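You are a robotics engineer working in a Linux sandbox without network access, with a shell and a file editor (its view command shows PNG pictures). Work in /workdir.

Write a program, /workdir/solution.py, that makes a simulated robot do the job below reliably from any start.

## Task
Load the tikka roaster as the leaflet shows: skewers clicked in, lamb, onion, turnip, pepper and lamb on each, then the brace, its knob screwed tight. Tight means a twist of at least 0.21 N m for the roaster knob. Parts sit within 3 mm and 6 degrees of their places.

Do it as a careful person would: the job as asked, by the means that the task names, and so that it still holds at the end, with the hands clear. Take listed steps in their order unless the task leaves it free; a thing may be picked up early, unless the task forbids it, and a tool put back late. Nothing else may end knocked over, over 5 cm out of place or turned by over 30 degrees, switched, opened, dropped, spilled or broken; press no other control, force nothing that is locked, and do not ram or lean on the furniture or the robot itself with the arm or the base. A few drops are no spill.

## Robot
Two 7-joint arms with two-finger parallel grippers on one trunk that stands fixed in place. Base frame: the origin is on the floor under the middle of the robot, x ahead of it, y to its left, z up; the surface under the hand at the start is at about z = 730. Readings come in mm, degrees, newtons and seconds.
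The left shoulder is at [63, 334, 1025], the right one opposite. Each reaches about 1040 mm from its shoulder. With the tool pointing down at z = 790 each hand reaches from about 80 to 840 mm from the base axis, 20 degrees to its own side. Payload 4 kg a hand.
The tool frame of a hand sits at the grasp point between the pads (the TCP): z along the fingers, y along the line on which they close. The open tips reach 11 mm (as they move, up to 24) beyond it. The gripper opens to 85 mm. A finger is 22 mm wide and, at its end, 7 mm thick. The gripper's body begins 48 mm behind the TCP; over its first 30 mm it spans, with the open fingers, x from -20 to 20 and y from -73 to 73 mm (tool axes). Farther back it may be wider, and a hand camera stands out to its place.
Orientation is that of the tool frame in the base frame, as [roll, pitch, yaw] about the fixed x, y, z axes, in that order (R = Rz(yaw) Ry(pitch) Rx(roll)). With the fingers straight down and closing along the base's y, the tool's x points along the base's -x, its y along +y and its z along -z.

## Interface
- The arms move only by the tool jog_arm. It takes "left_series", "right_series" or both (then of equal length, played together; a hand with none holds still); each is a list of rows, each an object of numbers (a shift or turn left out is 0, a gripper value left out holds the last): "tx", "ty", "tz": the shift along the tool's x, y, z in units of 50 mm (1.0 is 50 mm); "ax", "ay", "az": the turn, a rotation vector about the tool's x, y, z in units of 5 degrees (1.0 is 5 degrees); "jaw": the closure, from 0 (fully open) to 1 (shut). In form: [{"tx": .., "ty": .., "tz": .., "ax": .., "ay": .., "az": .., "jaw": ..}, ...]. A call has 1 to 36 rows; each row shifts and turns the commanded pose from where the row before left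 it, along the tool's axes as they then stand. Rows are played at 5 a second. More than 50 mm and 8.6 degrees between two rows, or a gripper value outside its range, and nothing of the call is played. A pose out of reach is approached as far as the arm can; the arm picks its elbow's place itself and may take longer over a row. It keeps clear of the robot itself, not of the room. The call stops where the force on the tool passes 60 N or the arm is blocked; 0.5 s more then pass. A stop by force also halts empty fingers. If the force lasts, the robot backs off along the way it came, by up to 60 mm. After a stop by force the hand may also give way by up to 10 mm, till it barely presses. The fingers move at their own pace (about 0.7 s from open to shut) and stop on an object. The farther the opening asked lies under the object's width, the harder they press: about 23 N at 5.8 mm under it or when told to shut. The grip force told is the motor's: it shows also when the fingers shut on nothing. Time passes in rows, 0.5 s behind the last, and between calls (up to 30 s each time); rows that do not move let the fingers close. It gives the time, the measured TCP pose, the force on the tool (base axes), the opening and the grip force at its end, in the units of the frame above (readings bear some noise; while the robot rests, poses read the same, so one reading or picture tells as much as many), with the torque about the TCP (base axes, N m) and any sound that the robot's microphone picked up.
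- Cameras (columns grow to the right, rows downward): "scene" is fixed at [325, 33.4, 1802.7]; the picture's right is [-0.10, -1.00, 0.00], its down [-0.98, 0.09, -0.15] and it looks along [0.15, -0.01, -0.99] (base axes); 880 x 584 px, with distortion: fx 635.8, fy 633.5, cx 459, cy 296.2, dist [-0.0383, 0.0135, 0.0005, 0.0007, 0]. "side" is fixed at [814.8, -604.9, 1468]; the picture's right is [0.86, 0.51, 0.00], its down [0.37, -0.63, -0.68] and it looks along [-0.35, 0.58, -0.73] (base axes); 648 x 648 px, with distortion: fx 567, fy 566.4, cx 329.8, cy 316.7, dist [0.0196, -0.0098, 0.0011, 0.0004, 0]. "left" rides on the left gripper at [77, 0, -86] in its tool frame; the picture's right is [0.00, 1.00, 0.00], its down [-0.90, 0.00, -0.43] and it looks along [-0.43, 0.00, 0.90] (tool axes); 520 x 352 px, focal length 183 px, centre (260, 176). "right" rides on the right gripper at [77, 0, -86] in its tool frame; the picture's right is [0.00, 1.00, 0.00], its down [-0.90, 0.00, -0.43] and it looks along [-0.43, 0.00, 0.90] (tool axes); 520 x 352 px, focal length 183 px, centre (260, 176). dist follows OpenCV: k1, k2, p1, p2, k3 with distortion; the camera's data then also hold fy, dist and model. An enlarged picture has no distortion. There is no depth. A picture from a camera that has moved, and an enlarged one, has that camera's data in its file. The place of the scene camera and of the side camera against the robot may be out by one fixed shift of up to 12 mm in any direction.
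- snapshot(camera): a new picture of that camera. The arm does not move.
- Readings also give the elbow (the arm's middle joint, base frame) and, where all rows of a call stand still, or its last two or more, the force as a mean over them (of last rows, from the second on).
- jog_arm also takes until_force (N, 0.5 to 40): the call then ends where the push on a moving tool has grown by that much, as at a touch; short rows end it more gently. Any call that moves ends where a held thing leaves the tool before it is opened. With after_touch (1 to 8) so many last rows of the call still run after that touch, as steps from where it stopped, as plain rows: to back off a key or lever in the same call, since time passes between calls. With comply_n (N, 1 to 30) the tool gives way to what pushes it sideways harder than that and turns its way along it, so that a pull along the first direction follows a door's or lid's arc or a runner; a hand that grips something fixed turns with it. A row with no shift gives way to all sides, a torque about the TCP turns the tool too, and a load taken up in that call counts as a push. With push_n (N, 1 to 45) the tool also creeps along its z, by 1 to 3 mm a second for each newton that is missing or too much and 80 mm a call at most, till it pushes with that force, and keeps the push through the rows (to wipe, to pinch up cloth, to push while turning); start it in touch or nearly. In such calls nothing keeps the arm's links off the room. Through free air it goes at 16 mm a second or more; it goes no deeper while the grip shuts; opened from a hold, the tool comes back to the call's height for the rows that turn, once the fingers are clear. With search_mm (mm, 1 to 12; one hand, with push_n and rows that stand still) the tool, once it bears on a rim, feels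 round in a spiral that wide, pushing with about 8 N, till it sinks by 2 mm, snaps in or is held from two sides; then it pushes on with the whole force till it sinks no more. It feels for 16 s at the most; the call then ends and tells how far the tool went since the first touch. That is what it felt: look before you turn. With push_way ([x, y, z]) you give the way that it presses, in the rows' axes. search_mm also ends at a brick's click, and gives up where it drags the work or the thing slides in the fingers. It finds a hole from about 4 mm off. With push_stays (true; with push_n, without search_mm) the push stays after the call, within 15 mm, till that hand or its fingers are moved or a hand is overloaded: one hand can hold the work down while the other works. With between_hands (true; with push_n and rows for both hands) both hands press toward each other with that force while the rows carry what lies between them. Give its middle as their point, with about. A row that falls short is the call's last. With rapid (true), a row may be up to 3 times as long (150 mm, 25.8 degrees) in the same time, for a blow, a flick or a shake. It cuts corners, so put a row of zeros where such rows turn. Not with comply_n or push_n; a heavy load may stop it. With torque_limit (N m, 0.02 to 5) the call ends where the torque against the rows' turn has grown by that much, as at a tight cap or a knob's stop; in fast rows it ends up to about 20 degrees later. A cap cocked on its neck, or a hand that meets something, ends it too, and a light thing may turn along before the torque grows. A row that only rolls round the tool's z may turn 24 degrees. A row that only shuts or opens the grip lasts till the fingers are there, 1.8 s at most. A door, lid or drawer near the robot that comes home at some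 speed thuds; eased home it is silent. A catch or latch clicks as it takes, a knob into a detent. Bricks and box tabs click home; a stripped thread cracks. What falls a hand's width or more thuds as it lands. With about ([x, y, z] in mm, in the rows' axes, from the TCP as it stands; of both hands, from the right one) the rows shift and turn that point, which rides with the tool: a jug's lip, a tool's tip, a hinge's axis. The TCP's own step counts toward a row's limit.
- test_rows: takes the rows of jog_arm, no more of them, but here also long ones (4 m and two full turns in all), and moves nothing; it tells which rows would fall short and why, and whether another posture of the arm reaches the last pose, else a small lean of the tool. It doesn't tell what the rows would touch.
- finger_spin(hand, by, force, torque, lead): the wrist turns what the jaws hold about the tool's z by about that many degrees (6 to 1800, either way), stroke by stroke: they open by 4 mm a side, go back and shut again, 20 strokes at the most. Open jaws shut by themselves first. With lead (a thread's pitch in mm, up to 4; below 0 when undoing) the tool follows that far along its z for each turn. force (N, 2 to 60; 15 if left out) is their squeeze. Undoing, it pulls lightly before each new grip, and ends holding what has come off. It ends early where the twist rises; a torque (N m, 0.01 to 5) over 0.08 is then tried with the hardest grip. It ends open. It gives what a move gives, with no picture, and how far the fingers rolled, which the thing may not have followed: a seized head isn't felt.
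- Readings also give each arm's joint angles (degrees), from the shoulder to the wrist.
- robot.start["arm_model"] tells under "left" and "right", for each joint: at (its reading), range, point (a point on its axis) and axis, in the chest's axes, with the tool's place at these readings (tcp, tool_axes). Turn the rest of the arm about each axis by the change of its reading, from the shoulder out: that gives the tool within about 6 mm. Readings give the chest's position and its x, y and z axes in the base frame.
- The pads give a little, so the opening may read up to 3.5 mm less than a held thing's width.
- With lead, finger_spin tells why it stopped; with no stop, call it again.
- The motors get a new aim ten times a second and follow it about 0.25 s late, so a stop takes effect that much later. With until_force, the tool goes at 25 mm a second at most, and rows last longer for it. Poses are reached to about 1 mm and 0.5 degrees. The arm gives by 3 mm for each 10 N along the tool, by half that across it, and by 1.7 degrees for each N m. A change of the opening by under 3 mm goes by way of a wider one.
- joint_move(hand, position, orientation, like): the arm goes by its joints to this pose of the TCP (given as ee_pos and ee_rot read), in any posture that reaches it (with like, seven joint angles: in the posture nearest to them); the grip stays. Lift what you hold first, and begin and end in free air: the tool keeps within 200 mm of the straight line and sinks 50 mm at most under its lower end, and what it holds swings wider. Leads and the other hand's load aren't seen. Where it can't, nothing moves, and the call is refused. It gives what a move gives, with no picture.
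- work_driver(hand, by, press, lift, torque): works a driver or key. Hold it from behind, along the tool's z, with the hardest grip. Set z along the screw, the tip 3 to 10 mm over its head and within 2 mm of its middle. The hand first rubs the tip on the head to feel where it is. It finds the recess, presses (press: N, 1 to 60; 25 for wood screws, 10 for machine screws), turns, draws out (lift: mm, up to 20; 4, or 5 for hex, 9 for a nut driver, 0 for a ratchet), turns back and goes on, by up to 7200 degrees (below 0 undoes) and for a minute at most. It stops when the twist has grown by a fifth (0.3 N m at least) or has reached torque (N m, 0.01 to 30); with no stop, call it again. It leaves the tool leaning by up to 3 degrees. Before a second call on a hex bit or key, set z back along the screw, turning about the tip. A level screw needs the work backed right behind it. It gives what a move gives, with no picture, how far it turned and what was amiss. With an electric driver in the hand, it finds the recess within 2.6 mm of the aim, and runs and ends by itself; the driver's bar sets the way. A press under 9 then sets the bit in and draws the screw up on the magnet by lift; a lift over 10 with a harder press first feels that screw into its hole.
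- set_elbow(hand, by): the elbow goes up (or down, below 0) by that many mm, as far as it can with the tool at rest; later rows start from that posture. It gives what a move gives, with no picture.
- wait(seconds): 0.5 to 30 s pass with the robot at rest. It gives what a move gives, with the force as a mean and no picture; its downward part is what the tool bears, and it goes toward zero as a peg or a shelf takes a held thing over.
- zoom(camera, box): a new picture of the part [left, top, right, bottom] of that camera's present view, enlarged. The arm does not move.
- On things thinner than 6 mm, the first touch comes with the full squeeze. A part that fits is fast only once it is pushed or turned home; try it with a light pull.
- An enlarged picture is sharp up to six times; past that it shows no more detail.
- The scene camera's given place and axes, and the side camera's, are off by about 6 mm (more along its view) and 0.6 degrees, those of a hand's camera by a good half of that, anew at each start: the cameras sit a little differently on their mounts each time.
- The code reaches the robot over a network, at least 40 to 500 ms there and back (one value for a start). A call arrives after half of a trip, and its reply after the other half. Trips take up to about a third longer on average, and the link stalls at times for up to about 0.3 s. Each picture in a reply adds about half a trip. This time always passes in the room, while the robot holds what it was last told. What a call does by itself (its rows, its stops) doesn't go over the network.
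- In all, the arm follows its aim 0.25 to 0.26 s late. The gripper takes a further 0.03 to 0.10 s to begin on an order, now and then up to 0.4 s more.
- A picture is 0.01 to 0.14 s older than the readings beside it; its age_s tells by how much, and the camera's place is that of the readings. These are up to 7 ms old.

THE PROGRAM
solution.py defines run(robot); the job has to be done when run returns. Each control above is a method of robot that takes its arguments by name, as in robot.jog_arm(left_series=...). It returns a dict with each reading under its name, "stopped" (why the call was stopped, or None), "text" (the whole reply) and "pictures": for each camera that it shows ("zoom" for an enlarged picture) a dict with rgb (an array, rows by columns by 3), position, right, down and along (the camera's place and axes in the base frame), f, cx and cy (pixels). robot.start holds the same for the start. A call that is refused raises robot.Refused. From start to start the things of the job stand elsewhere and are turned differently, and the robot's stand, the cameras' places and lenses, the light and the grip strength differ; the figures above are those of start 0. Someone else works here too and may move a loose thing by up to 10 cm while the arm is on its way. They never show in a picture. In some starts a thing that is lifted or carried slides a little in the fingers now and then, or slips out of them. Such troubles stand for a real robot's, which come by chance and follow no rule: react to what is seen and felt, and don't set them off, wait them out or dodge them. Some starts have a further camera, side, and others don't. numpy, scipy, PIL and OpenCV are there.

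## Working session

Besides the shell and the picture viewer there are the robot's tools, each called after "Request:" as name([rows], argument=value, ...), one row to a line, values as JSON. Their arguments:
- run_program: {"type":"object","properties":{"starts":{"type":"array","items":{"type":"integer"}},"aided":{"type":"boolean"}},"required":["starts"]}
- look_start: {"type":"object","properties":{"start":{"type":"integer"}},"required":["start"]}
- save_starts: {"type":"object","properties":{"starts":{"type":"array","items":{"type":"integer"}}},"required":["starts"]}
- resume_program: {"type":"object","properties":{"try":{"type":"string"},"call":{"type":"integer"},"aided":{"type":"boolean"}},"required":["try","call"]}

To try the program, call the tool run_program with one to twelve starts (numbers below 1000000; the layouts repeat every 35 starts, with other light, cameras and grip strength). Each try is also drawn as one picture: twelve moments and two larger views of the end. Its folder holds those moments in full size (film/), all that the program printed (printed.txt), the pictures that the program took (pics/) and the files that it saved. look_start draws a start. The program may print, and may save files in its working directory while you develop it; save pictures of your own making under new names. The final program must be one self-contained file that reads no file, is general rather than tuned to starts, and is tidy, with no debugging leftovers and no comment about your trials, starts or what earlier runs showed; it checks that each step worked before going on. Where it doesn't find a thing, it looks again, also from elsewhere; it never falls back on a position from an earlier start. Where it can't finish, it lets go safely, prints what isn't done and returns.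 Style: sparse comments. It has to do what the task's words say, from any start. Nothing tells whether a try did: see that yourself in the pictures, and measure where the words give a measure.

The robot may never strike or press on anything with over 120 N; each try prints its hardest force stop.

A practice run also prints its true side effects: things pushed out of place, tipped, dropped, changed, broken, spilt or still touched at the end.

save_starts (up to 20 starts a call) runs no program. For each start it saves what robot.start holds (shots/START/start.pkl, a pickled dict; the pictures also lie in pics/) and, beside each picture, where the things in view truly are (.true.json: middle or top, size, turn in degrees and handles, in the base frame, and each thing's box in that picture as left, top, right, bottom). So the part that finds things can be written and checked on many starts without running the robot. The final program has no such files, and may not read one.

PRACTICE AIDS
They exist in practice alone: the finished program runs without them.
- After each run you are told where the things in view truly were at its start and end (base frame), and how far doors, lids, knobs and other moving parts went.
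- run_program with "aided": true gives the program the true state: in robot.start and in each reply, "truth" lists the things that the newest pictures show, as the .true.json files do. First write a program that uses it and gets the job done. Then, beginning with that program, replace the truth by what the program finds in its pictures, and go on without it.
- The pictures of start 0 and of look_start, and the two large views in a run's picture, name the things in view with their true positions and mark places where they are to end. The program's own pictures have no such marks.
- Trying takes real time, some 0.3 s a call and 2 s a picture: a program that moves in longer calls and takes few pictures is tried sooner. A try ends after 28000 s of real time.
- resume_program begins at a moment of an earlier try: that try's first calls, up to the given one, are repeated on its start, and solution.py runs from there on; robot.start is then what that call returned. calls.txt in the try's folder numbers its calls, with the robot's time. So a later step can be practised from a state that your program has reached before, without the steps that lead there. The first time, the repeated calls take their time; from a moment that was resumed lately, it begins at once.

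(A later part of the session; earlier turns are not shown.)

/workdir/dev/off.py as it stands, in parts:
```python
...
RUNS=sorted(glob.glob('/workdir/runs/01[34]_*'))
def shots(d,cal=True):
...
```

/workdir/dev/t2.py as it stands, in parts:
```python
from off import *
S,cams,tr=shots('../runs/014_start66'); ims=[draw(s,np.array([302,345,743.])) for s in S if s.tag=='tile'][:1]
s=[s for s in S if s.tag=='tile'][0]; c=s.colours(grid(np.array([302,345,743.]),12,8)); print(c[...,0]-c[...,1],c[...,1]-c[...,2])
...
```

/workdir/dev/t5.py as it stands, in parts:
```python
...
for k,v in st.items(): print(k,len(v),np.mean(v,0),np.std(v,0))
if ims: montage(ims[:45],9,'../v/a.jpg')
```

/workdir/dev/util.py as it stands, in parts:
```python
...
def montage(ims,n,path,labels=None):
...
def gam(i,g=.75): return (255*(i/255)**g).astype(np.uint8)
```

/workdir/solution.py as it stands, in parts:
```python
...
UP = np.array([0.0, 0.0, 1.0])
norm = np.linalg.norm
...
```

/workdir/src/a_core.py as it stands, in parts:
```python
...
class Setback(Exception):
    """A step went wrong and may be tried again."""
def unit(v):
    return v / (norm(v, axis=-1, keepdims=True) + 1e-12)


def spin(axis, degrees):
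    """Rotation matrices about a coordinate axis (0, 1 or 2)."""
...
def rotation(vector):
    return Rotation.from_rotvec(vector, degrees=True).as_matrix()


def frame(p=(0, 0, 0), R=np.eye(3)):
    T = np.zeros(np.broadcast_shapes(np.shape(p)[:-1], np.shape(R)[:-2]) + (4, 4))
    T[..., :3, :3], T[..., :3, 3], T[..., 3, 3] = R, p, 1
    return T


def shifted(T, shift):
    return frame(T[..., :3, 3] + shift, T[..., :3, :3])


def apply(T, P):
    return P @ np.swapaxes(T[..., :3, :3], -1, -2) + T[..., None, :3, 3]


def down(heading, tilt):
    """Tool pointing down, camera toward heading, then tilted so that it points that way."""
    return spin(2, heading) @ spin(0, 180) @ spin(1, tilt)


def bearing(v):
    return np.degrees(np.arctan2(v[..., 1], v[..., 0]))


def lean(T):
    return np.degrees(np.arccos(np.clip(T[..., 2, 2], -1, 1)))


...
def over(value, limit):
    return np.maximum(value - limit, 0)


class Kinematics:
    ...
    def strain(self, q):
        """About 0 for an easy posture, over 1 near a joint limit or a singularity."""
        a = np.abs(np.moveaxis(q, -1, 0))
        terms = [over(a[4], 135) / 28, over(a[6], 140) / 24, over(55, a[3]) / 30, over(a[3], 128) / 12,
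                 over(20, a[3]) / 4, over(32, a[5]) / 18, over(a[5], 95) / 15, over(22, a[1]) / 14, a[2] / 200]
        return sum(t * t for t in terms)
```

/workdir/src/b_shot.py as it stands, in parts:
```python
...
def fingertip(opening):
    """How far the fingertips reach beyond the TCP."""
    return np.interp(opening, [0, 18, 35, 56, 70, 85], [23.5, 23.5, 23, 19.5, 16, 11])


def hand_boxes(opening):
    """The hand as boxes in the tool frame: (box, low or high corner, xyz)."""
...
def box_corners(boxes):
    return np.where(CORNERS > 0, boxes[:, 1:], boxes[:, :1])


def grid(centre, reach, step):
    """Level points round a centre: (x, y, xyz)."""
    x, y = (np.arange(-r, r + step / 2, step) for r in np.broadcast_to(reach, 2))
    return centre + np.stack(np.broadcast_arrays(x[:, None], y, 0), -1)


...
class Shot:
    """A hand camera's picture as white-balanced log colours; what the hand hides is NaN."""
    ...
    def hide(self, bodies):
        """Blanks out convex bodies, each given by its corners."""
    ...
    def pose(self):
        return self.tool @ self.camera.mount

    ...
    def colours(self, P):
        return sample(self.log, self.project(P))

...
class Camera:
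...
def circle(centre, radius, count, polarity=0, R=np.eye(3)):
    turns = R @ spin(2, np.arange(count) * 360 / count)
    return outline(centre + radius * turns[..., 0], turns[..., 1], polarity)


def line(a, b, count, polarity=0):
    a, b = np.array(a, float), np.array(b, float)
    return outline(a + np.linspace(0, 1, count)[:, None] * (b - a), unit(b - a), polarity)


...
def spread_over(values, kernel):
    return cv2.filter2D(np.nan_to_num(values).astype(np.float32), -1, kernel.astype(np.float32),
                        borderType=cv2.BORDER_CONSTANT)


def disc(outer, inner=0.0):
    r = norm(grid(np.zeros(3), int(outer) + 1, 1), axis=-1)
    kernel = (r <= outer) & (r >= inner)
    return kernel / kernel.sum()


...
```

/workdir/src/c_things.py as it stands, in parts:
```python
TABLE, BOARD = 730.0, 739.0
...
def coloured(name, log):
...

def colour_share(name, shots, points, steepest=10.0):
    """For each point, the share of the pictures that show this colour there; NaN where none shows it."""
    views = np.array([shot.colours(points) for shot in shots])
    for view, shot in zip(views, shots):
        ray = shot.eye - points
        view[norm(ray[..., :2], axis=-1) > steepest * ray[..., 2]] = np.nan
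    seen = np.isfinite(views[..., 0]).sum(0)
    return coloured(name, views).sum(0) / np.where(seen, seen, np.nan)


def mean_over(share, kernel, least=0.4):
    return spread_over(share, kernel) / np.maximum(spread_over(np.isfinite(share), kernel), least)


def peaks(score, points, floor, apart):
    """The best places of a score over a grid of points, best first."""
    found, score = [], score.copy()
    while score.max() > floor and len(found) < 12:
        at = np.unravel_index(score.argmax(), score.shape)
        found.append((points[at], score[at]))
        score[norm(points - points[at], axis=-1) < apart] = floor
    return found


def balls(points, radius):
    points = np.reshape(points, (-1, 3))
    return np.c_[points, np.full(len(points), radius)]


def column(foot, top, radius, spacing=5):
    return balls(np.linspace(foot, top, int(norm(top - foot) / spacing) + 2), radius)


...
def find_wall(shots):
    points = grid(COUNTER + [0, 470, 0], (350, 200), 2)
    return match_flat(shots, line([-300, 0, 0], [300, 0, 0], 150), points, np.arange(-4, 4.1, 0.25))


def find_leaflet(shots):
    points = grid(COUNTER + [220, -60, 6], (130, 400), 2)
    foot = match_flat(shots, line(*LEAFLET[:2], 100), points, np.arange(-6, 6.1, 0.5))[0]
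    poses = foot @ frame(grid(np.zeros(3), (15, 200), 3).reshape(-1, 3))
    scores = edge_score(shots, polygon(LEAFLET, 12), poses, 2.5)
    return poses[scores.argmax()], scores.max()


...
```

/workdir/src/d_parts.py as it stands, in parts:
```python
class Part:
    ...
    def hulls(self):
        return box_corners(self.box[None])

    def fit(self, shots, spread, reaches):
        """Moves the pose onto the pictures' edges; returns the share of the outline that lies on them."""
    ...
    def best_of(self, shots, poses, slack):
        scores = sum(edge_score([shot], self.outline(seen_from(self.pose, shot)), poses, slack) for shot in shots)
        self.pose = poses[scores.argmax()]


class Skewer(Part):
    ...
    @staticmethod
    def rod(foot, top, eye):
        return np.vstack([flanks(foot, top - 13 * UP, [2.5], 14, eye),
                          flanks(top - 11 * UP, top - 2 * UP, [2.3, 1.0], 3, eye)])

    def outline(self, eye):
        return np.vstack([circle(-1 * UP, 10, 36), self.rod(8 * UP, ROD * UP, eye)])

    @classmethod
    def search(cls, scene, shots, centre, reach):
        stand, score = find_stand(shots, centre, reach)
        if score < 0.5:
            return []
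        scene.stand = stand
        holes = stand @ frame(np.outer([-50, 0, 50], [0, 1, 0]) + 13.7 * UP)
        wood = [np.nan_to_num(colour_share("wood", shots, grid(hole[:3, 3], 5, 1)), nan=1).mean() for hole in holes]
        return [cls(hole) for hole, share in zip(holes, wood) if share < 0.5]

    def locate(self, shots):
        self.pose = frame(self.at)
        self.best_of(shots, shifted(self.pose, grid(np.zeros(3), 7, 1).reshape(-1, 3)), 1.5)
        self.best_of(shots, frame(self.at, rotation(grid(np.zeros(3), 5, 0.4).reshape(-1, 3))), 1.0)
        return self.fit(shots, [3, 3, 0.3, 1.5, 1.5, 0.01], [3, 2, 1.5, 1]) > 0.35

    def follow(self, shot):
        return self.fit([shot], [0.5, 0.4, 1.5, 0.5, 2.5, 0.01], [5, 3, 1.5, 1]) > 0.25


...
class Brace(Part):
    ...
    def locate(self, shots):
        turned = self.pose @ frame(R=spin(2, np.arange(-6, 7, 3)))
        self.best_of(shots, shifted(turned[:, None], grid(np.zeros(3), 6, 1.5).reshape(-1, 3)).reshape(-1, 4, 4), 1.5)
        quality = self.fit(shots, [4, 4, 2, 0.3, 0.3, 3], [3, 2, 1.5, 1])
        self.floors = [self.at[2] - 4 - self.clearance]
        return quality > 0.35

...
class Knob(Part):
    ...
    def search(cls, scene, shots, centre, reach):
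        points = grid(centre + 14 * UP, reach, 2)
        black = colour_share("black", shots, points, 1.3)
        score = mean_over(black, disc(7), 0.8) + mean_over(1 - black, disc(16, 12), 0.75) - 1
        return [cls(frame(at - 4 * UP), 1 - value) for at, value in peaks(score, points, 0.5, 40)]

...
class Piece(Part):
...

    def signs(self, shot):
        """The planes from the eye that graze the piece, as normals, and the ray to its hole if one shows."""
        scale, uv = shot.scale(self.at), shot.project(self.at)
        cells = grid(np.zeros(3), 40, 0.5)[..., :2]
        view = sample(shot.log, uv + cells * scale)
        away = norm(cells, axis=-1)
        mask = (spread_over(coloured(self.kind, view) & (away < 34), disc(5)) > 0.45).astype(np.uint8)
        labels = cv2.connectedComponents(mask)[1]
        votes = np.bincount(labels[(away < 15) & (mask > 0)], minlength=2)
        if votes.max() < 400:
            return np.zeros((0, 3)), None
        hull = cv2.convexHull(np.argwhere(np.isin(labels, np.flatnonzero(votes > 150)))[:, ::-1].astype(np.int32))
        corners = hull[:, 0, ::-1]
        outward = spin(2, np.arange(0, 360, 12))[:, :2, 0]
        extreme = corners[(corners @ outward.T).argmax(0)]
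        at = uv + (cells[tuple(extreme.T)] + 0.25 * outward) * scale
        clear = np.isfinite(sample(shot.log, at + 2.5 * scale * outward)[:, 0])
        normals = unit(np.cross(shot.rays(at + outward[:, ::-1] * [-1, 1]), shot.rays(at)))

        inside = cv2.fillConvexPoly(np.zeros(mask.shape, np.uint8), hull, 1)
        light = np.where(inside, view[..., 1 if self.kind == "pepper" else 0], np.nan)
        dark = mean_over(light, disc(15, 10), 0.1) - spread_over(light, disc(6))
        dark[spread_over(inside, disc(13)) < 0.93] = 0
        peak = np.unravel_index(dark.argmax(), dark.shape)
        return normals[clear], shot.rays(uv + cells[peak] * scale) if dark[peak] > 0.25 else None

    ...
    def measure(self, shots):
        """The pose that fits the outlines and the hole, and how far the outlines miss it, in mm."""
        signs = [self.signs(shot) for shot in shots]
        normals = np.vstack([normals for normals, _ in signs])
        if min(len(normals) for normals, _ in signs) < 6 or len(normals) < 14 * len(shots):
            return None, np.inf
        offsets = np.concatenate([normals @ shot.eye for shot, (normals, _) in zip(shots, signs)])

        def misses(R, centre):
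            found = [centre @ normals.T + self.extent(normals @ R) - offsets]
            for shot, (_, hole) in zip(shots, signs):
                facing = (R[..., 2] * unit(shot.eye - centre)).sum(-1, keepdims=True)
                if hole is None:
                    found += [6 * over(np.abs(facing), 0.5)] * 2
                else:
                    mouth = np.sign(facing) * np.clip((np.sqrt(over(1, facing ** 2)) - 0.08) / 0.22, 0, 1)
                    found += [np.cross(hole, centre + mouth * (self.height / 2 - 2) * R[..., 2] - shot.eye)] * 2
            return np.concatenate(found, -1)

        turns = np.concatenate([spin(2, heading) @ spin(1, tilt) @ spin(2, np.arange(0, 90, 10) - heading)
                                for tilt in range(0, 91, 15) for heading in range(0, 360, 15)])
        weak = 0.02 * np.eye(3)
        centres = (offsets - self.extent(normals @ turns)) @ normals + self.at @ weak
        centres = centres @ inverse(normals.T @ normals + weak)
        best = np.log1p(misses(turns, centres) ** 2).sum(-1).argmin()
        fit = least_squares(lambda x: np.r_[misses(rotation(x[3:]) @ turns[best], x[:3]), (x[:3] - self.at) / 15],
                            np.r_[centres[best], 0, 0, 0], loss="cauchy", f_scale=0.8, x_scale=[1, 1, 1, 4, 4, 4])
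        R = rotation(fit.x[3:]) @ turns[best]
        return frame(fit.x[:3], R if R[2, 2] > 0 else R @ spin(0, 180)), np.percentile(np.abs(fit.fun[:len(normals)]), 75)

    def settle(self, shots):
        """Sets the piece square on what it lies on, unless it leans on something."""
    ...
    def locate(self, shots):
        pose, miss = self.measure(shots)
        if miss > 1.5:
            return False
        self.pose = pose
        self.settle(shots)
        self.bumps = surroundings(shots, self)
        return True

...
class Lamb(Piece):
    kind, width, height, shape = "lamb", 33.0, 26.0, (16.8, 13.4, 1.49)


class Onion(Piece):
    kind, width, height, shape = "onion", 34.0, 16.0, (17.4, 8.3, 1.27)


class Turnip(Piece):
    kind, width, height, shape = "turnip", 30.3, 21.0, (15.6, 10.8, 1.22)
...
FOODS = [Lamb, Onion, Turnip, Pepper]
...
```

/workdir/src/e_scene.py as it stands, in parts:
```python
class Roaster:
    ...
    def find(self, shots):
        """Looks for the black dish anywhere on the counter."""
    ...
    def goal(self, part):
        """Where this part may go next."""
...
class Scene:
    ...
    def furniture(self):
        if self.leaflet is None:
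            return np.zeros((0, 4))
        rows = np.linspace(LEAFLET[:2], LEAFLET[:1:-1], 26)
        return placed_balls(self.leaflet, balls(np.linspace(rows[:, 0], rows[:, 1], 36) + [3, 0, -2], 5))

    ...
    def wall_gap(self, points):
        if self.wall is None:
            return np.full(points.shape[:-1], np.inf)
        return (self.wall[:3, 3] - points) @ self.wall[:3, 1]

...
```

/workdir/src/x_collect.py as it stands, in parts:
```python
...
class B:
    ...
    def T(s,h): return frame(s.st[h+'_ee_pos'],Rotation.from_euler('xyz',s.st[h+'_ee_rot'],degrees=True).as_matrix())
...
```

View /workdir/v/a.jpg

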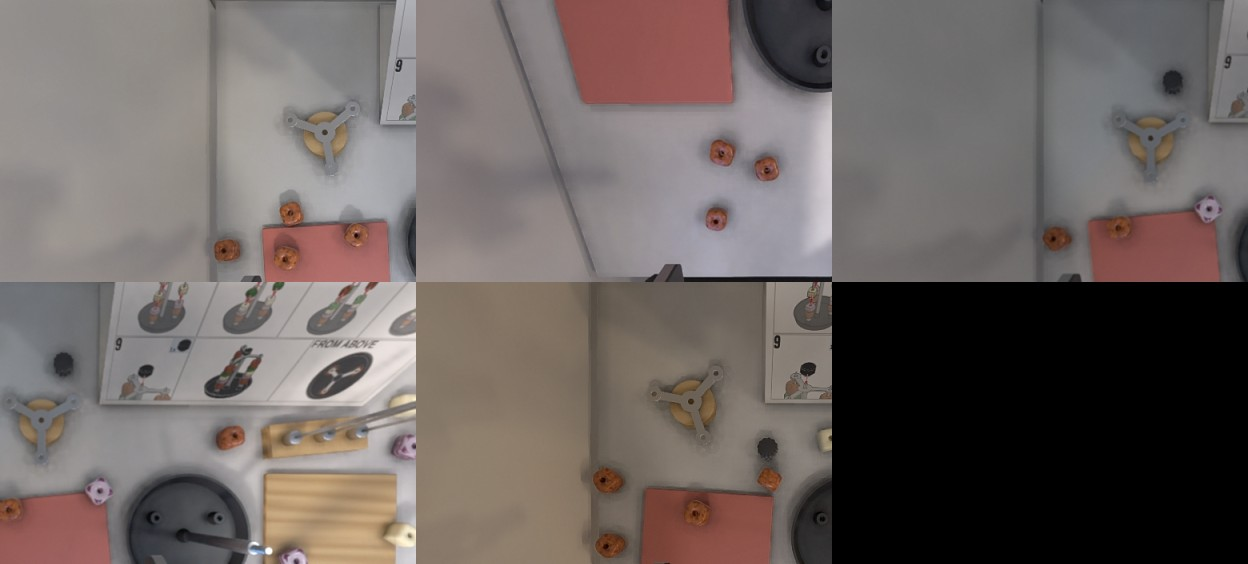

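```bash
cd /workdir; python - <<'E'
s=open('src/c_things.py').read()
a=s.index('def colour_share'); b=s.index('def mean_over')
s=s[:a]+'''def views_of(shots, points, steepest=10.0):
    """The colours of the points in each picture, but for those seen at too flat an angle."""
    views = np.array([shot.colours(points) for shot in shots])
    for view, shot in zip(views, shots):
        ray = shot.eye - points
        view[norm(ray[..., :2], axis=-1) > steepest * ray[..., 2]] = np.nan
    return views


def colour_share(name, shots, points, steepest=10.0):
    """For each point, the share of the pictures that show this colour there; NaN where none shows it."""
    views = views_of(shots, points, steepest)
    seen = np.isfinite(views[..., 0]).sum(0)
    return coloured(name, views).sum(0) / np.where(seen, seen, np.nan)


'''+s[b:]
s=s.replace("len(found) < 12","len(found) < 20")
open('src/c_things.py','w').write(s)
s=open('src/d_parts.py').read()
a=s.index('        black = colour_share("black", shots, points, 1.3)'); b=s.index('    def locate(self, shots):\n        self.best_of(shots, shifted(self.pose, grid(np.zeros(3), 8, 1)')
s=s[:a]+'''        light = np.nanmean(views_of(shots, points, 1.3), (0, -1))
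        light = np.where(np.isfinite(light), mean_over(light, disc(4), 0.1), np.nan)
        ring = [np.roll(light, at, (0, 1)) for at in circle(np.zeros(3), 14, 8)[:, :2].round().astype(int)]
        contrast = np.sort(np.nan_to_num(ring - light), 0)[2]
        score = np.minimum(contrast, 1) * spread_over(colour_share("black", shots, points, 1.3), disc(7))
        return [cls(frame(at - 4 * UP), 1 - value) for at, value in peaks(score, points, 0.25, 40)]

'''+s[b:]
a=s.index('    @classmethod\n    def patches'); b=s.index('    def signs(self, shot):')
s=s[:a]+'''    @classmethod
    def search(cls, scene, shots, centre, reach):
        points = grid(centre + 14 * UP, reach, 2)
        share = colour_share(cls.kind, shots, points, 1.3)
        found = []
        for at, score in peaks(mean_over(share, disc(8)) - mean_over(share, disc(17, 13)), points, 0.3, 30):
            piece = cls(frame(at))
            miss = piece.measure([shot for shot in shots if np.isfinite(views_of([shot], at[None], 1.3)).all()])
            if miss < 2.5 and norm(piece.at - at) < 16:
                piece.settle(shots)
                piece.doubt = 1 - score + miss / 4
                found.append(piece)
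        return found

'''+s[b:]
s=s.replace('''        """The pose that fits the outlines and the hole, and how far the outlines miss it, in mm."""
        signs = [self.signs(shot) for shot in shots]
        normals = np.vstack([normals for normals, _ in signs])
        if min(len(normals) for normals, _ in signs) < 6 or len(normals) < 14 * len(shots):
            return None, np.inf
        offsets = np.concatenate([normals @ shot.eye for shot, (normals, _) in zip(shots, signs)])
''','''        """Fits the pose to the outlines and the hole; returns how far the outlines miss it, in mm."""
        signs = [(shot.eye, *self.signs(shot)) for shot in shots]
        signs = [sign for sign in signs if len(sign[1]) >= 12]
        if not signs:
            return np.inf
        normals = np.vstack([planes for _, planes, _ in signs])
        offsets = np.concatenate([planes @ eye for eye, planes, _ in signs])
''')
s=s.replace('''            for shot, (_, hole) in zip(shots, signs):
                facing = (R[..., 2] * unit(shot.eye - centre)).sum(-1, keepdims=True)''','''            for eye, _, hole in signs:
                facing = (R[..., 2] * unit(eye - centre)).sum(-1, keepdims=True)''')
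s=s.replace("* R[..., 2] - shot.eye)] * 2","* R[..., 2] - eye)] * 2")
s=s.replace("weak = 0.02 * np.eye(3)","weak, usual = np.diag([0.01, 0.01, 0.3]), np.r_[self.at[:2], TABLE + 14]")
s=s.replace("@ normals + self.at @ weak","@ normals + usual @ weak")
s=s.replace("x[:3]), (x[:3] - self.at) / 15],","x[:3]), (x[:3] - usual) / [40, 40, 14]],")
s=s.replace('''        return frame(fit.x[:3], R if R[2, 2] > 0 else R @ spin(0, 180)), np.percentile(np.abs(fit.fun[:len(normals)]), 75)
''','''        self.pose = frame(fit.x[:3], R if R[2, 2] > 0 else R @ spin(0, 180))
        return np.percentile(np.abs(fit.fun[:len(normals)]), 75)
''')
s=s.replace('''        pose, miss = self.measure(shots)
        if miss > 1.5:
            return False
        self.pose = pose
''','''        if len(self.signs(shots[-1])[0]) < 12 or self.measure(shots) > 1.5:
            return False
''')
s=s.replace('''            if miss < 2.5 and norm(piece.at - at) < 16:
''','''            if miss < 2.5 and norm(piece.at - at) < 30:
                piece.pose[:3, 3] = at
''')
open('src/d_parts.py','w').write(s)
E
cat > dev/t3.py <<'E'
from off import *
TP=[];L=[]
for d in RUNS[int(sys.argv[1])::2]:
    S,cams,tr=shots(d); W=[s for s in S if s.tag=='survey']; T=[s for s in S if s.tag=='tile']; t0=time.time()
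    sc=Scene(); sc.wall=find_wall(W[:2])[0]; sc.leaflet=find_leaflet(W)[0]; sc.roaster.find(W)
    o=['knob']+['%.2f'%p.doubt for p in sc.search(Knob,T)[:3]]
    for K in FOODS:
        D=sc.search(K,T); TT=[t for t in tr[0] if K.kind in t['name']]; P=np.array([t['centre'] for t in TT])
        E=norm(np.array([p.at for p in D])[:,None,:2]-P[:,:2],axis=2)
        o+=['MISS %s %s'%(K.kind,p) for p in P[E.min(0)>15]]+['FP %s %s %.2f'%(K.kind,p.at.round(),p.doubt) for p,e in zip(D,E.min(1)) if e>15]
        for p,e in zip(D,E):
            if e.min()<15:
                t=TT[e.argmin()]; dl=lean(p.pose)-min(t['tilt'],180-t['tilt']); dy=(bearing(p.pose[:3,0])-t['yaw']+45)%90-45
                TP.append([p.doubt,abs(dl),abs(dy)*(t['tilt']<3),e.min()])
    print(d[-3:],'%.0fs'%(time.time()-t0),*o)
print(np.percentile(TP,[50,90,97,100],axis=0).T)
E
cd dev; export OMP_NUM_THREADS=1 OPENBLAS_NUM_THREADS=1; python t3.py 0 > /tmp/o0 2>&1 & python t3.py 1 >/tmp/o1 2>&1; wait; cat /tmp/o0 /tmp/o1
```

```text
t35 12s knob 0.00 0.29 0.41 FP turnip [ 630. -390.  744.] 1.25
t44 10s knob 0.00 0.33 0.41
109 9s knob 0.04 0.30 0.40
t36 9s knob 0.00 0.30 0.39 FP turnip [ 634. -382.  744.] 0.97
t49 9s knob 0.00 0.31 0.33
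t67 9s knob 0.02 0.02 0.23 FP turnip [ 636. -380.  744.] 0.69
t72 11s knob 0.00 0.38 0.44
t82 8s knob 0.07 0.28 0.38
[[ 0.2   0.35  0.41  0.57]
 [ 0.    1.54 12.35 47.65]
 [ 1.13  4.    5.54 10.02]
 [ 2.    4.    4.7   6.08]]
t40 12s knob 0.00 0.23 0.31
t57 10s knob 0.00 0.45 0.53
125 7s knob 0.00 0.32 0.36
t46 9s knob 0.00 0.34 0.41
t66 17s knob 0.01 0.37 0.43 MISS lamb [302. 345. 743.]
t69 14s knob 0.00 0.50 0.53
t76 11s knob 0.00 0.33 0.39
t85 9s knob 0.01 0.44 0.49
[[ 0.2   0.39  0.45  0.59]
 [ 0.    2.57 16.69 44.21]
 [ 0.96  3.6   6.3   8.93]
 [ 2.    3.61  4.76  5.66]]
```

```bash
cd /workdir/dev; export OMP_NUM_THREADS=1 OPENBLAS_NUM_THREADS=1; python - <<'E'
from off import *
S,cams,tr=shots('../runs/014_start66'); T=[s for s in S if s.tag=='tile']
ims=[]
for c in ([302,345,745],[390,335,745],[520,400,739]):
  for s in T[:2]:
    v=s.colours(grid(np.array(c,float),35,.4)); red,yel=v[...,0]-v[...,1],v[...,1]-v[...,2]
    im=gam(np.nan_to_num(np.exp(v)*150).clip(0,255)); m=im.copy(); m[coloured('lamb',v)]=(0,255,0); m[coloured('board',v)]=(0,0,255); ims+=[im,m]
    k=red>.3
    if k.any(): print(c,np.percentile(red[k],[10,50,90]),np.percentile((yel-.8*red+.38)[k],[10,50,90]),np.percentile(v.mean(-1)[k],[10,50,90]))
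montage(ims,6,'../v/a.jpg')
S,cams,tr=shots('../runs/014_start67'); W=[s for s in S if s.tag=='survey']; T=[s for s in S if s.tag=='tile']
sc=Scene(); sc.wall=find_wall(W[:2])[0]; sc.leaflet=find_leaflet(W)[0]; sc.roaster.find(W); print([(p.at,p.doubt) for p in sc.search(Knob,T)[:3]])
E
```

```text
[302, 345, 745] [0.37 0.49 0.6 ] [-0.03  0.15  0.31] [-1.12 -0.75 -0.51]
[302, 345, 745] [0.36 0.49 0.59] [-0.03  0.14  0.32] [-1.26 -0.9  -0.66]
[390, 335, 745] [0.39 0.54 0.61] [0.01 0.23 0.35] [-1.08 -0.81 -0.58]
[390, 335, 745] [0.4  0.54 0.62] [0.01 0.23 0.36] [-1.24 -0.95 -0.71]
[520, 400, 739] [0.6  0.61 0.62] [-0.02 -0.    0.01] [-0.65 -0.62 -0.59]
[(array([334., 110., 740.]), np.float32(0.02164954)), (array([832., 278., 740.]), np.float32(0.024503887)), (array([416.,  86., 740.]), np.float32(0.22806883))]
```

View /workdir/v/a.jpg

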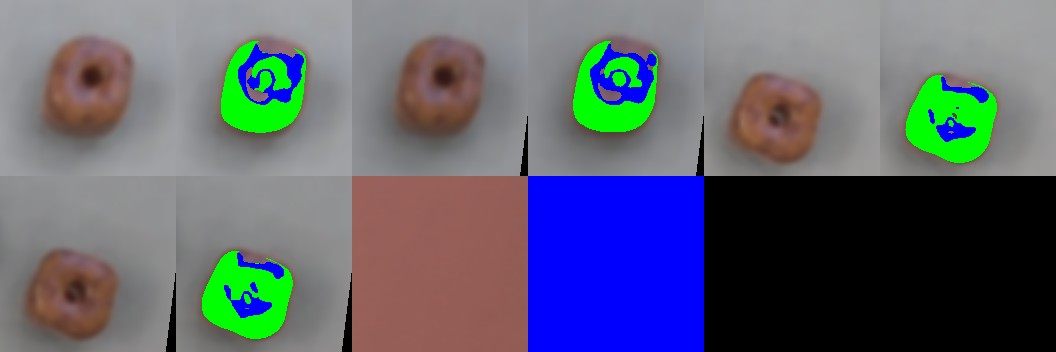

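```bash
cd /workdir; python - <<'E'
s=open('src/d_parts.py').read()
s=s.replace('''        return [cls(frame(at - 4 * UP), 1 - value) for at, value in peaks(score, points, 0.25, 40)]''','''        score[norm(points - scene.roaster.at, axis=-1) < 105] = 0
        return [cls(frame(at - 4 * UP), 1 - value) for at, value in peaks(score, points, 0.4, 40)[:3]]''')
s=s.replace('''            if miss < 2.5 and norm(piece.at - at) < 30:
                piece.pose[:3, 3] = at
                piece.settle(shots)
                piece.doubt = 1 - score + miss / 4
                found.append(piece)
''','''            piece.pose[:3, 3], piece.doubt = at, 1 - score + miss / 4
            if piece.doubt < 1.4:
                piece.settle(shots)
                found.append(piece)
''')
s=s.replace("mask = (spread_over(coloured(self.kind, view) & (away < 34), disc(5)) > 0.45).astype(np.uint8)","mask = (spread_over(self.own(view, away) & (away < 34), disc(5)) > 0.45).astype(np.uint8)")
s=s.replace('''    def signs(self, shot):''','''    def own(self, view, away):
        return coloured(self.kind, view)

    def signs(self, shot):''')
s=s.replace('''(16.8, 13.4, 1.49)
''','''(16.8, 13.4, 1.49)

    def own(self, view, away):
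        """Its sheen can have the red board's colour, which counts only where no board is near."""
        if coloured("board", view)[away > 28].mean() > 0.02:
            return coloured("lamb", view)
        return view[..., 0] - view[..., 1] > 0.32
''')
open('src/d_parts.py','w').write(s)
E
cat > src/f_arm.py <<'E'


AXES = ("tx", "ty", "tz", "ax", "ay", "az")
OPEN = 85.2


def turn_between(a, b):
    return Rotation.from_matrix(a[:3, :3].T @ b[:3, :3]).as_rotvec(degrees=True)


class Arm:
    def __init__(self, robot, readings, name):
        self.robot, self.readings, self.name = robot, readings, name
        self.side = 1 if name == "left" else -1
        self.kinematics = Kinematics(self.side, readings["chest position"])
        self.camera = Camera()
        self.rest = frame([350, 320 if name == "left" else -380, TABLE + 280], down(0, 0))
        self.load, self.heard = None, ""

    def call(self, control, **arguments):
        reply = getattr(self.robot, control)(**arguments)
        self.readings.update(reply)
        self.heard += " ".join(line for line in reply["text"].splitlines() if line.startswith("heard"))
        return reply

    def reading(self, name):
        return np.array(self.readings[f"{self.name}_{name}"], float)

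    @property
    def tool(self):
        return frame(self.reading("ee_pos"), Rotation.from_euler("xyz", self.reading("ee_rot"), degrees=True).as_matrix())

    @property
    def joints(self):
        return self.reading("joint angles")

    @property
    def opening(self):
        return float(self.reading("grip_width"))

    @property
    def squeeze(self):
        return float(self.reading("finger_force"))

    @property
    def holding(self):
        return self.squeeze > 2.5 and self.opening > 2

    def play(self, rows, **options):
        """Plays rows; returns whether they ran to their end."""
        for first in range(0, len(rows), 36):
            stopped = self.call("jog_arm", **{self.name + "_series": rows[first:first + 36]}, **options)["stopped"]
            self.check_load()
            if stopped:
                return False
        return True

    def check_load(self):
        if self.load and not self.holding:
            raise Setback(f"the {self.load.kind} left the fingers")
        if self.load:
            self.load.pose = self.tool @ self.load.held

    def jog(self, *legs, opening=None, **options):
        """Moves in straight lines; each leg is a pose and the millimetres to a row."""
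        rows, at = [], self.tool
        for target, step in legs:
            shift, turn = (target[:3, 3] - at[:3, 3]) @ at[:3, :3], turn_between(at, target)
            count = int(max(norm(shift) / step, norm(turn) / 7)) + 1
            for i in range(count):
                along = shift @ rotation(turn * i / count)
                rows.append(dict(zip(AXES, (np.r_[along / 50, turn / 5] / count).tolist())))
            at = target
        if opening is not None:
            rows[0]["jaw"] = 1 - opening / OPEN
        return self.play(rows + [{}], **options)

    def move(self, *legs, opening=None):
        if not self.jog(*legs, opening=opening) or norm((self.tool - legs[-1][0])[:3, 3]) > 12:
            raise Setback(f"the {self.name} hand didn't get where it was sent")

    def align(self, target, within=0.6):
        for _ in range(3):
            if norm((self.tool - target)[:3, 3]) > within or norm(turn_between(self.tool, target)) > 0.6:
                self.move((target, 8))

    def swing(self, target, posture):
        angles = Rotation.from_matrix(target[:3, :3]).as_euler("xyz", degrees=True)
        try:
            reply = self.call("joint_move", hand=self.name, position=target[:3, 3].tolist(),
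                              orientation=angles.tolist(), like=posture.tolist())
        except self.robot.Refused as refusal:
            raise Setback(f"the {self.name} arm refused a move: {refusal}")
        self.check_load()
        if reply["stopped"] or norm((self.tool - target)[:3, 3]) > 12:
            raise Setback(f"the {self.name} arm was stopped on its way")
        self.play([{}])

    def set_opening(self, width):
        self.play([{"jaw": 1 - float(np.clip(width / OPEN, 0, 1))}])

    def grasp(self, part):
        """Shuts on a part; food is squeezed only as hard as it bears."""
        if part.firm:
            self.set_opening(0)
        else:
            asked = part.width + 2.5
            for stage in range(5):
                self.set_opening(asked)
                if 10.5 < self.squeeze < 19:
                    break
                asked += -3.8 if stage == 0 and self.squeeze < 3 else (self.squeeze - 14.5) / 7.8
        if not self.holding or abs(self.opening - part.width) > 5:
            raise Setback(f"the fingers missed the {part.kind}")
        self.load = part
        part.held = inverse(self.tool) @ part.pose
        part.held[1, 3] -= apply(part.held, part.handle[None])[0, 1]

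    def release(self, opening):
        self.load = None
        self.set_opening(opening)

    def look(self, point=None, radius=None, box=None):
        """A picture of the hand's camera: all of it, a box, or what lies within a radius of a point."""
        if point is not None:
            q = apply(inverse(self.tool @ self.camera.mount), point[None])[0]
            half = np.clip(radius * FOCAL * norm(q) / q[2] ** 2, 29.5, PICTURE[1] / 2) * PICTURE / PICTURE[1]
            middle = np.clip(q[:2] / q[2] * FOCAL + PICTURE / 2, half, PICTURE - half)
            box = np.r_[middle - half, middle + half].round().astype(int).tolist()
        if box is None:
            picture = self.call("snapshot", camera=self.name)["pictures"][self.name]
        else:
            picture = self.call("zoom", camera=self.name, box=box)["pictures"]["zoom"]
        return Shot(picture, self.camera, self.tool, self.opening)

    def look_past_load(self, *where):
        shot = self.look(*where)
        if self.load:
            shot.hide(apply(self.load.pose, self.load.hulls))
        return shot
E
cat > src/g_plan.py <<'E'


SAFE, HOVER = TABLE + 185, TABLE + 220
FAR = 25.0


def gaps(poses, boxes, obstacles):
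    """The least distance, up to FAR, between boxes set at each of the poses and the balls."""
    flat = poses.reshape(-1, 4, 4).astype(np.float32)
    least = np.full(len(flat), FAR)
    low, high = boxes[:, 0].min(0) - FAR - 12, boxes[:, 1].max(0) + FAR + 12
    for first in range(0, len(flat), 200):
        some = flat[first:first + 200]
        local = (obstacles[:, :3].astype(np.float32) - some[:, None, :3, 3]) @ some[:, :3, :3]
        i, j = np.nonzero(((local > low) & (local < high)).all(-1))
        beyond = np.abs(local[i, j, None] - boxes.mean(1)) - np.ptp(boxes, axis=1) / 2
        distance = norm(np.maximum(beyond, 0), axis=-1) + np.minimum(beyond.max(-1), 0)
        np.minimum.at(least, first + i, distance.min(1) - obstacles[j, 3])
    return least.reshape(poses.shape[:-2])


def crowding(gap):
    return (over(6, gap) / 3) ** 2 + over(FAR, gap) / 80


def extremities(opening, part=None, held=None):
    """Corners of the hand and of its load, in the tool frame."""
    hand = box_corners(hand_boxes(opening)).reshape(-1, 3)
    if part is None:
        return hand
    load = apply(held, part.hulls.reshape(-1, 3))
    return np.concatenate([np.broadcast_to(hand, load.shape[:-2] + hand.shape), load], -2)


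def raised(tools, corners, way=UP):
    """The tool poses, moved along a way until all corners are at hovering height."""
    short = HOVER - apply(tools, corners)[..., 2].min(-1)
    return shifted(tools, (over(short, 0) / way[..., 2])[..., None] * way)


def between(a, b, count):
    """Poses from a to b, which are turned alike."""
    return a + np.linspace(0, 1, count).reshape((-1,) + (1,) * a.ndim) * (b - a)


def viewpoint(target, R, ahead, height, aside=0.0):
    """Tool poses at a height from which the camera sees a target so many degrees ahead of straight down."""
    camera = R @ MOUNT[:3, 3]
    forward = unit(np.cross(UP, R[..., 1]))
    drop = (height + camera[..., 2] - target[..., 2])[..., None]
    eye = target + drop * (UP - np.tan(np.radians(ahead))[..., None] * forward) + aside * R[..., 1]
    return frame(eye - camera, R)


class Planner:
    """Rates ways to move; a cost under 1 is easy, over 10 is hardly possible."""

    def __init__(self, scene, arms):
        self.scene, self.arms = scene, arms

    def idle_hand(self, arm):
        rest = next(other for other in self.arms if other is not arm).rest[:3, 3]
        return column(rest + 70 * UP, rest + 320 * UP, 12, 30)

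    def posture_cost(self, arm, postures):
        elbow, wrist, _ = arm.kinematics.forward(postures)
        terms = [over(140, self.scene.wall_gap(elbow)) / 30, over(90, self.scene.wall_gap(wrist)) / 15,
                 over(170, elbow[..., 1] * arm.side) / 80, over(220, wrist[..., 0]) / 50]
        return arm.kinematics.strain(postures) + sum(term ** 2 for term in terms)

    def ease(self, arm, path):
        """Postures at the first of a path's poses (its first axis), and their costs along all of it."""
        postures = arm.kinematics.postures(path)
        cost = self.posture_cost(arm, postures).max(0) + (over(np.ptp(postures, axis=0).max(-1), 70) / 30) ** 2
        return postures[0], cost + np.abs(postures[0] - arm.joints).max(-1) / 400

    def clearance(self, tools, opening, obstacles):
        boxes = hand_boxes(opening)
        corners = apply(tools, box_corners(boxes).reshape(-1, 3))
        flat = np.minimum(self.scene.wall_gap(corners).min(-1) + 2, corners[..., 80:, 2].min(-1) - BOARD)
        return np.minimum(gaps(tools, boxes, obstacles), flat)

    def route_cost(self, arm, start, postures):
        """The cost of going straight by the joints from one posture to others."""
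        on_way = start + np.linspace(0, 1, 13)[:, None, None] * (postures - start)
        elbow, wrist, tools = arm.kinematics.forward(on_way)
        corners = apply(tools, extremities(arm.opening, arm.load, arm.load and arm.load.held))
        at = tools[..., :3, 3]
        wall = np.minimum(self.scene.wall_gap(corners).min(-1),
                          np.minimum(self.scene.wall_gap(elbow) - 80, self.scene.wall_gap(wrist) - 55))
        room = gaps(tools, hand_boxes(arm.opening), self.scene.furniture()[::3])
        terms = [over(SAFE, corners[..., 2].min(-1)) / 8, over(np.minimum(at[0], at[-1])[:, 2] - at[..., 2], 35) / 8,
                 over(norm(at - between(at[0], at[-1], 13), axis=-1), 130) / 30,
                 over(np.minimum(25, np.minimum(wall[0], wall[-1])), wall) / 6,
                 over(np.minimum(room[0], room[-1]), room) / 8, over(200, at[..., 0]) / 30]
        return sum(term ** 2 for term in terms).max(0)

    def route(self, arm, path):
        """Poses and postures that lead to the start of a path, by way of a pose in the open if need be."""
        postures, cost = self.ease(arm, path)
        fair = np.argsort(cost)[:6]
        postures, cost = postures[fair], cost[fair]
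        direct = cost + self.route_cost(arm, arm.joints, postures)
        best, steps = direct.min(), [(path[0], postures[direct.argmin()])]
        if best > cost[0] + 0.5:
            halfway = arm.kinematics.forward((arm.joints + postures[0]) / 2)[2][:3, :3]
            middle = (arm.tool + path[0])[:3, 3] / 2
            for at in (middle + 50 * UP, (middle + [480, 130 * arm.side, HOVER + 170]) / 2):
                for via in (frame(at, halfway), frame(at, down(bearing(halfway[:, 0]), 15))):
                    stops = arm.kinematics.postures(via)
                    first = self.posture_cost(arm, stops) + self.route_cost(arm, arm.joints, stops)
                    for i in np.argsort(first)[:2]:
                        total = 0.3 + first[i] + cost + self.route_cost(arm, stops[i], postures)
                        if total.min() < best:
                            best, steps = total.min(), [(via, stops[i]), (path[0], postures[total.argmin()])]
        return steps

    def grips(self, part):
        """Ways to take a part: for each opening the paths (hover, near, grip), the part in the hand, and costs."""
        poses = (part.pose @ frame(R=part.turns))[:, None, None]
        R = poses[..., :3, :3] @ down(0, np.array(list(part.tilts), float))[:, None]
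        floors = np.array(part.floors) + part.clearance
        poses, R, floors, tilt_cost = (np.broadcast_to(a, R.shape[:2] + floors.shape + tail).reshape((-1,) + tail)
                                       for a, tail in ((poses, (4, 4)), (R, (3, 3)), (floors, ()),
                                                       (np.array(list(part.tilts.values()))[:, None], ())))
        usable = (R[:, 2, 2] < -0.45) & (np.abs(R[:, 2, 1]) < 0.62)
        poses, R, floors, tilt_cost = poses[usable], R[usable], floors[usable], tilt_cost[usable]
        handle = apply(poses, part.handle[None])[:, 0]
        across = np.clip(-12 * R[:, 2, 0], -6, 6) * (not part.firm)
        obstacles = self.scene.obstacles(part)
        for opening, cost in part.openings.items():
            lowest = -11 * np.abs(R[:, 2, 0]) - across * R[:, 2, 0] - (opening / 2 + 6) * np.abs(R[:, 2, 1])
            depth = np.maximum(fingertip(part.width) + (floors - handle[:, 2] - lowest) / -R[:, 2, 2], 8)
            grip = frame(handle - across[:, None] * R[..., 0] - depth[:, None] * R[..., 2], R)
            held = inverse(grip) @ poses
            near = shifted(grip, 48 * unit(UP - R[:, 2, 1:2] * R[..., 1]))
            cost = cost + tilt_cost + (over(depth, 21) / 2.5) ** 2 + (R[:, 2, 1] / 0.35) ** 2
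            cost += crowding(self.clearance(between(near, grip, 4), opening, obstacles).min(0))
            cost += np.minimum((over(1, gaps(grip, hand_boxes(opening), part.bumps)) / 2.5) ** 2, 4)
            for missed in part.missed:
                cost += 3 * (R[..., 1] @ missed[:3, 1]) ** 2 * np.maximum(R[..., 2] @ missed[:3, 2], 0) ** 4
            fair = np.flatnonzero(cost < cost.min() + 6)
            for way in (np.broadcast_to(UP, (len(fair), 3)), -R[fair, :, 2]):
                hover = raised(near[fair], extremities(opening, part, held[fair]), way)
                rising = between(hover, near[fair], 9)
                gap = np.minimum(self.clearance(rising, opening + 10, obstacles),
                                 gaps(rising @ held[fair], part.box[None], obstacles)).min(0)
                yield opening, np.array([hover, near[fair], grip[fair]]), held[fair], cost[fair] + crowding(gap) / 2

    def picking(self, part, goal):
        """The best arm and grip for a part; relay tells that it has to be put down on the way."""
        options = {arm: [] for arm in self.arms}
        for opening, paths, held, cost in self.grips(part):
            for arm in self.arms:
                total = cost + self.ease(arm, paths)[1].min(-1) + 0.3 * (norm(arm.tool - arm.rest) < 20)
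                options[arm] += [Plan(total[i], arm=arm, opening=opening, path=paths[:, i], held=held[i], relay=False)
                                 for i in range(len(total))]
        best, known = Plan(np.inf), {}
        for plan in sorted(sum(options.values(), []), key=lambda plan: plan.cost):
            if plan.cost >= best.cost:
                break
            tilt = round(float(lean(plan.held)) * np.sign(plan.held[0, 2]))
            if (plan.arm, tilt) not in known:
                known[plan.arm, tilt] = self.placing(plan.arm, part, plan.held, goal).cost
            onward = known[plan.arm, tilt]
            plan.relay = onward > 5
            plan.cost += min(onward, 5)
            best = min(best, plan, key=lambda plan: plan.cost)
        return best

    def placing(self, arm, part, held, goal):
        """The best seat for a part held like this, the pose to look from, and how high above it to let go."""
        seated = goal.base.pose @ goal.seats @ inverse(held)
        R = seated[:, :3, :3]
        ahead = np.clip(np.degrees(np.arcsin(R[:, 2, 0])) - 12, -5, 32)
        look = raised(viewpoint(goal.base.at + RIM * UP, R, ahead, HOVER), extremities(part.width, part, held))
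        above = shifted(seated, (goal.rise + 12) * UP)
        cost = self.ease(arm, np.array([look, above, shifted(seated, goal.slack / 2 * UP)]))[1].min(-1)
        cost += 100 * (isinstance(part, Knob) and goal.base is self.scene.roaster and held[2, 2] > -0.995)
        cost -= norm(seated[:, :2, 3] - arm.kinematics.shoulder[:2], axis=-1) / 1000 - 0.7
        fair = np.argsort(cost)[:24]
        heights = np.linspace(goal.rise + 12, 0, int(goal.rise / 8) + 3)
        lowered = shifted(seated[fair, None], heights[:, None] * UP)
        gap = np.minimum.accumulate(self.clearance(lowered, part.width + 9, self.scene.obstacles(part)), 1)
        total = cost[fair, None] + crowding(gap) + (heights / 90) ** 2 + 100 * (heights > goal.slack)
        i, j = np.unravel_index(total.argmin(), total.shape)
        return Plan(total[i, j], seat=goal.seats[fair[i]], slot=goal.slots[fair[i]], height=heights[j],
                    path=np.array([look[fair[i]], above[fair[i]], lowered[i, j]]))


class Plan:
    def __init__(self, cost, **details):
        self.cost = cost
        self.__dict__.update(details)
E
```

```text
(no output)
```

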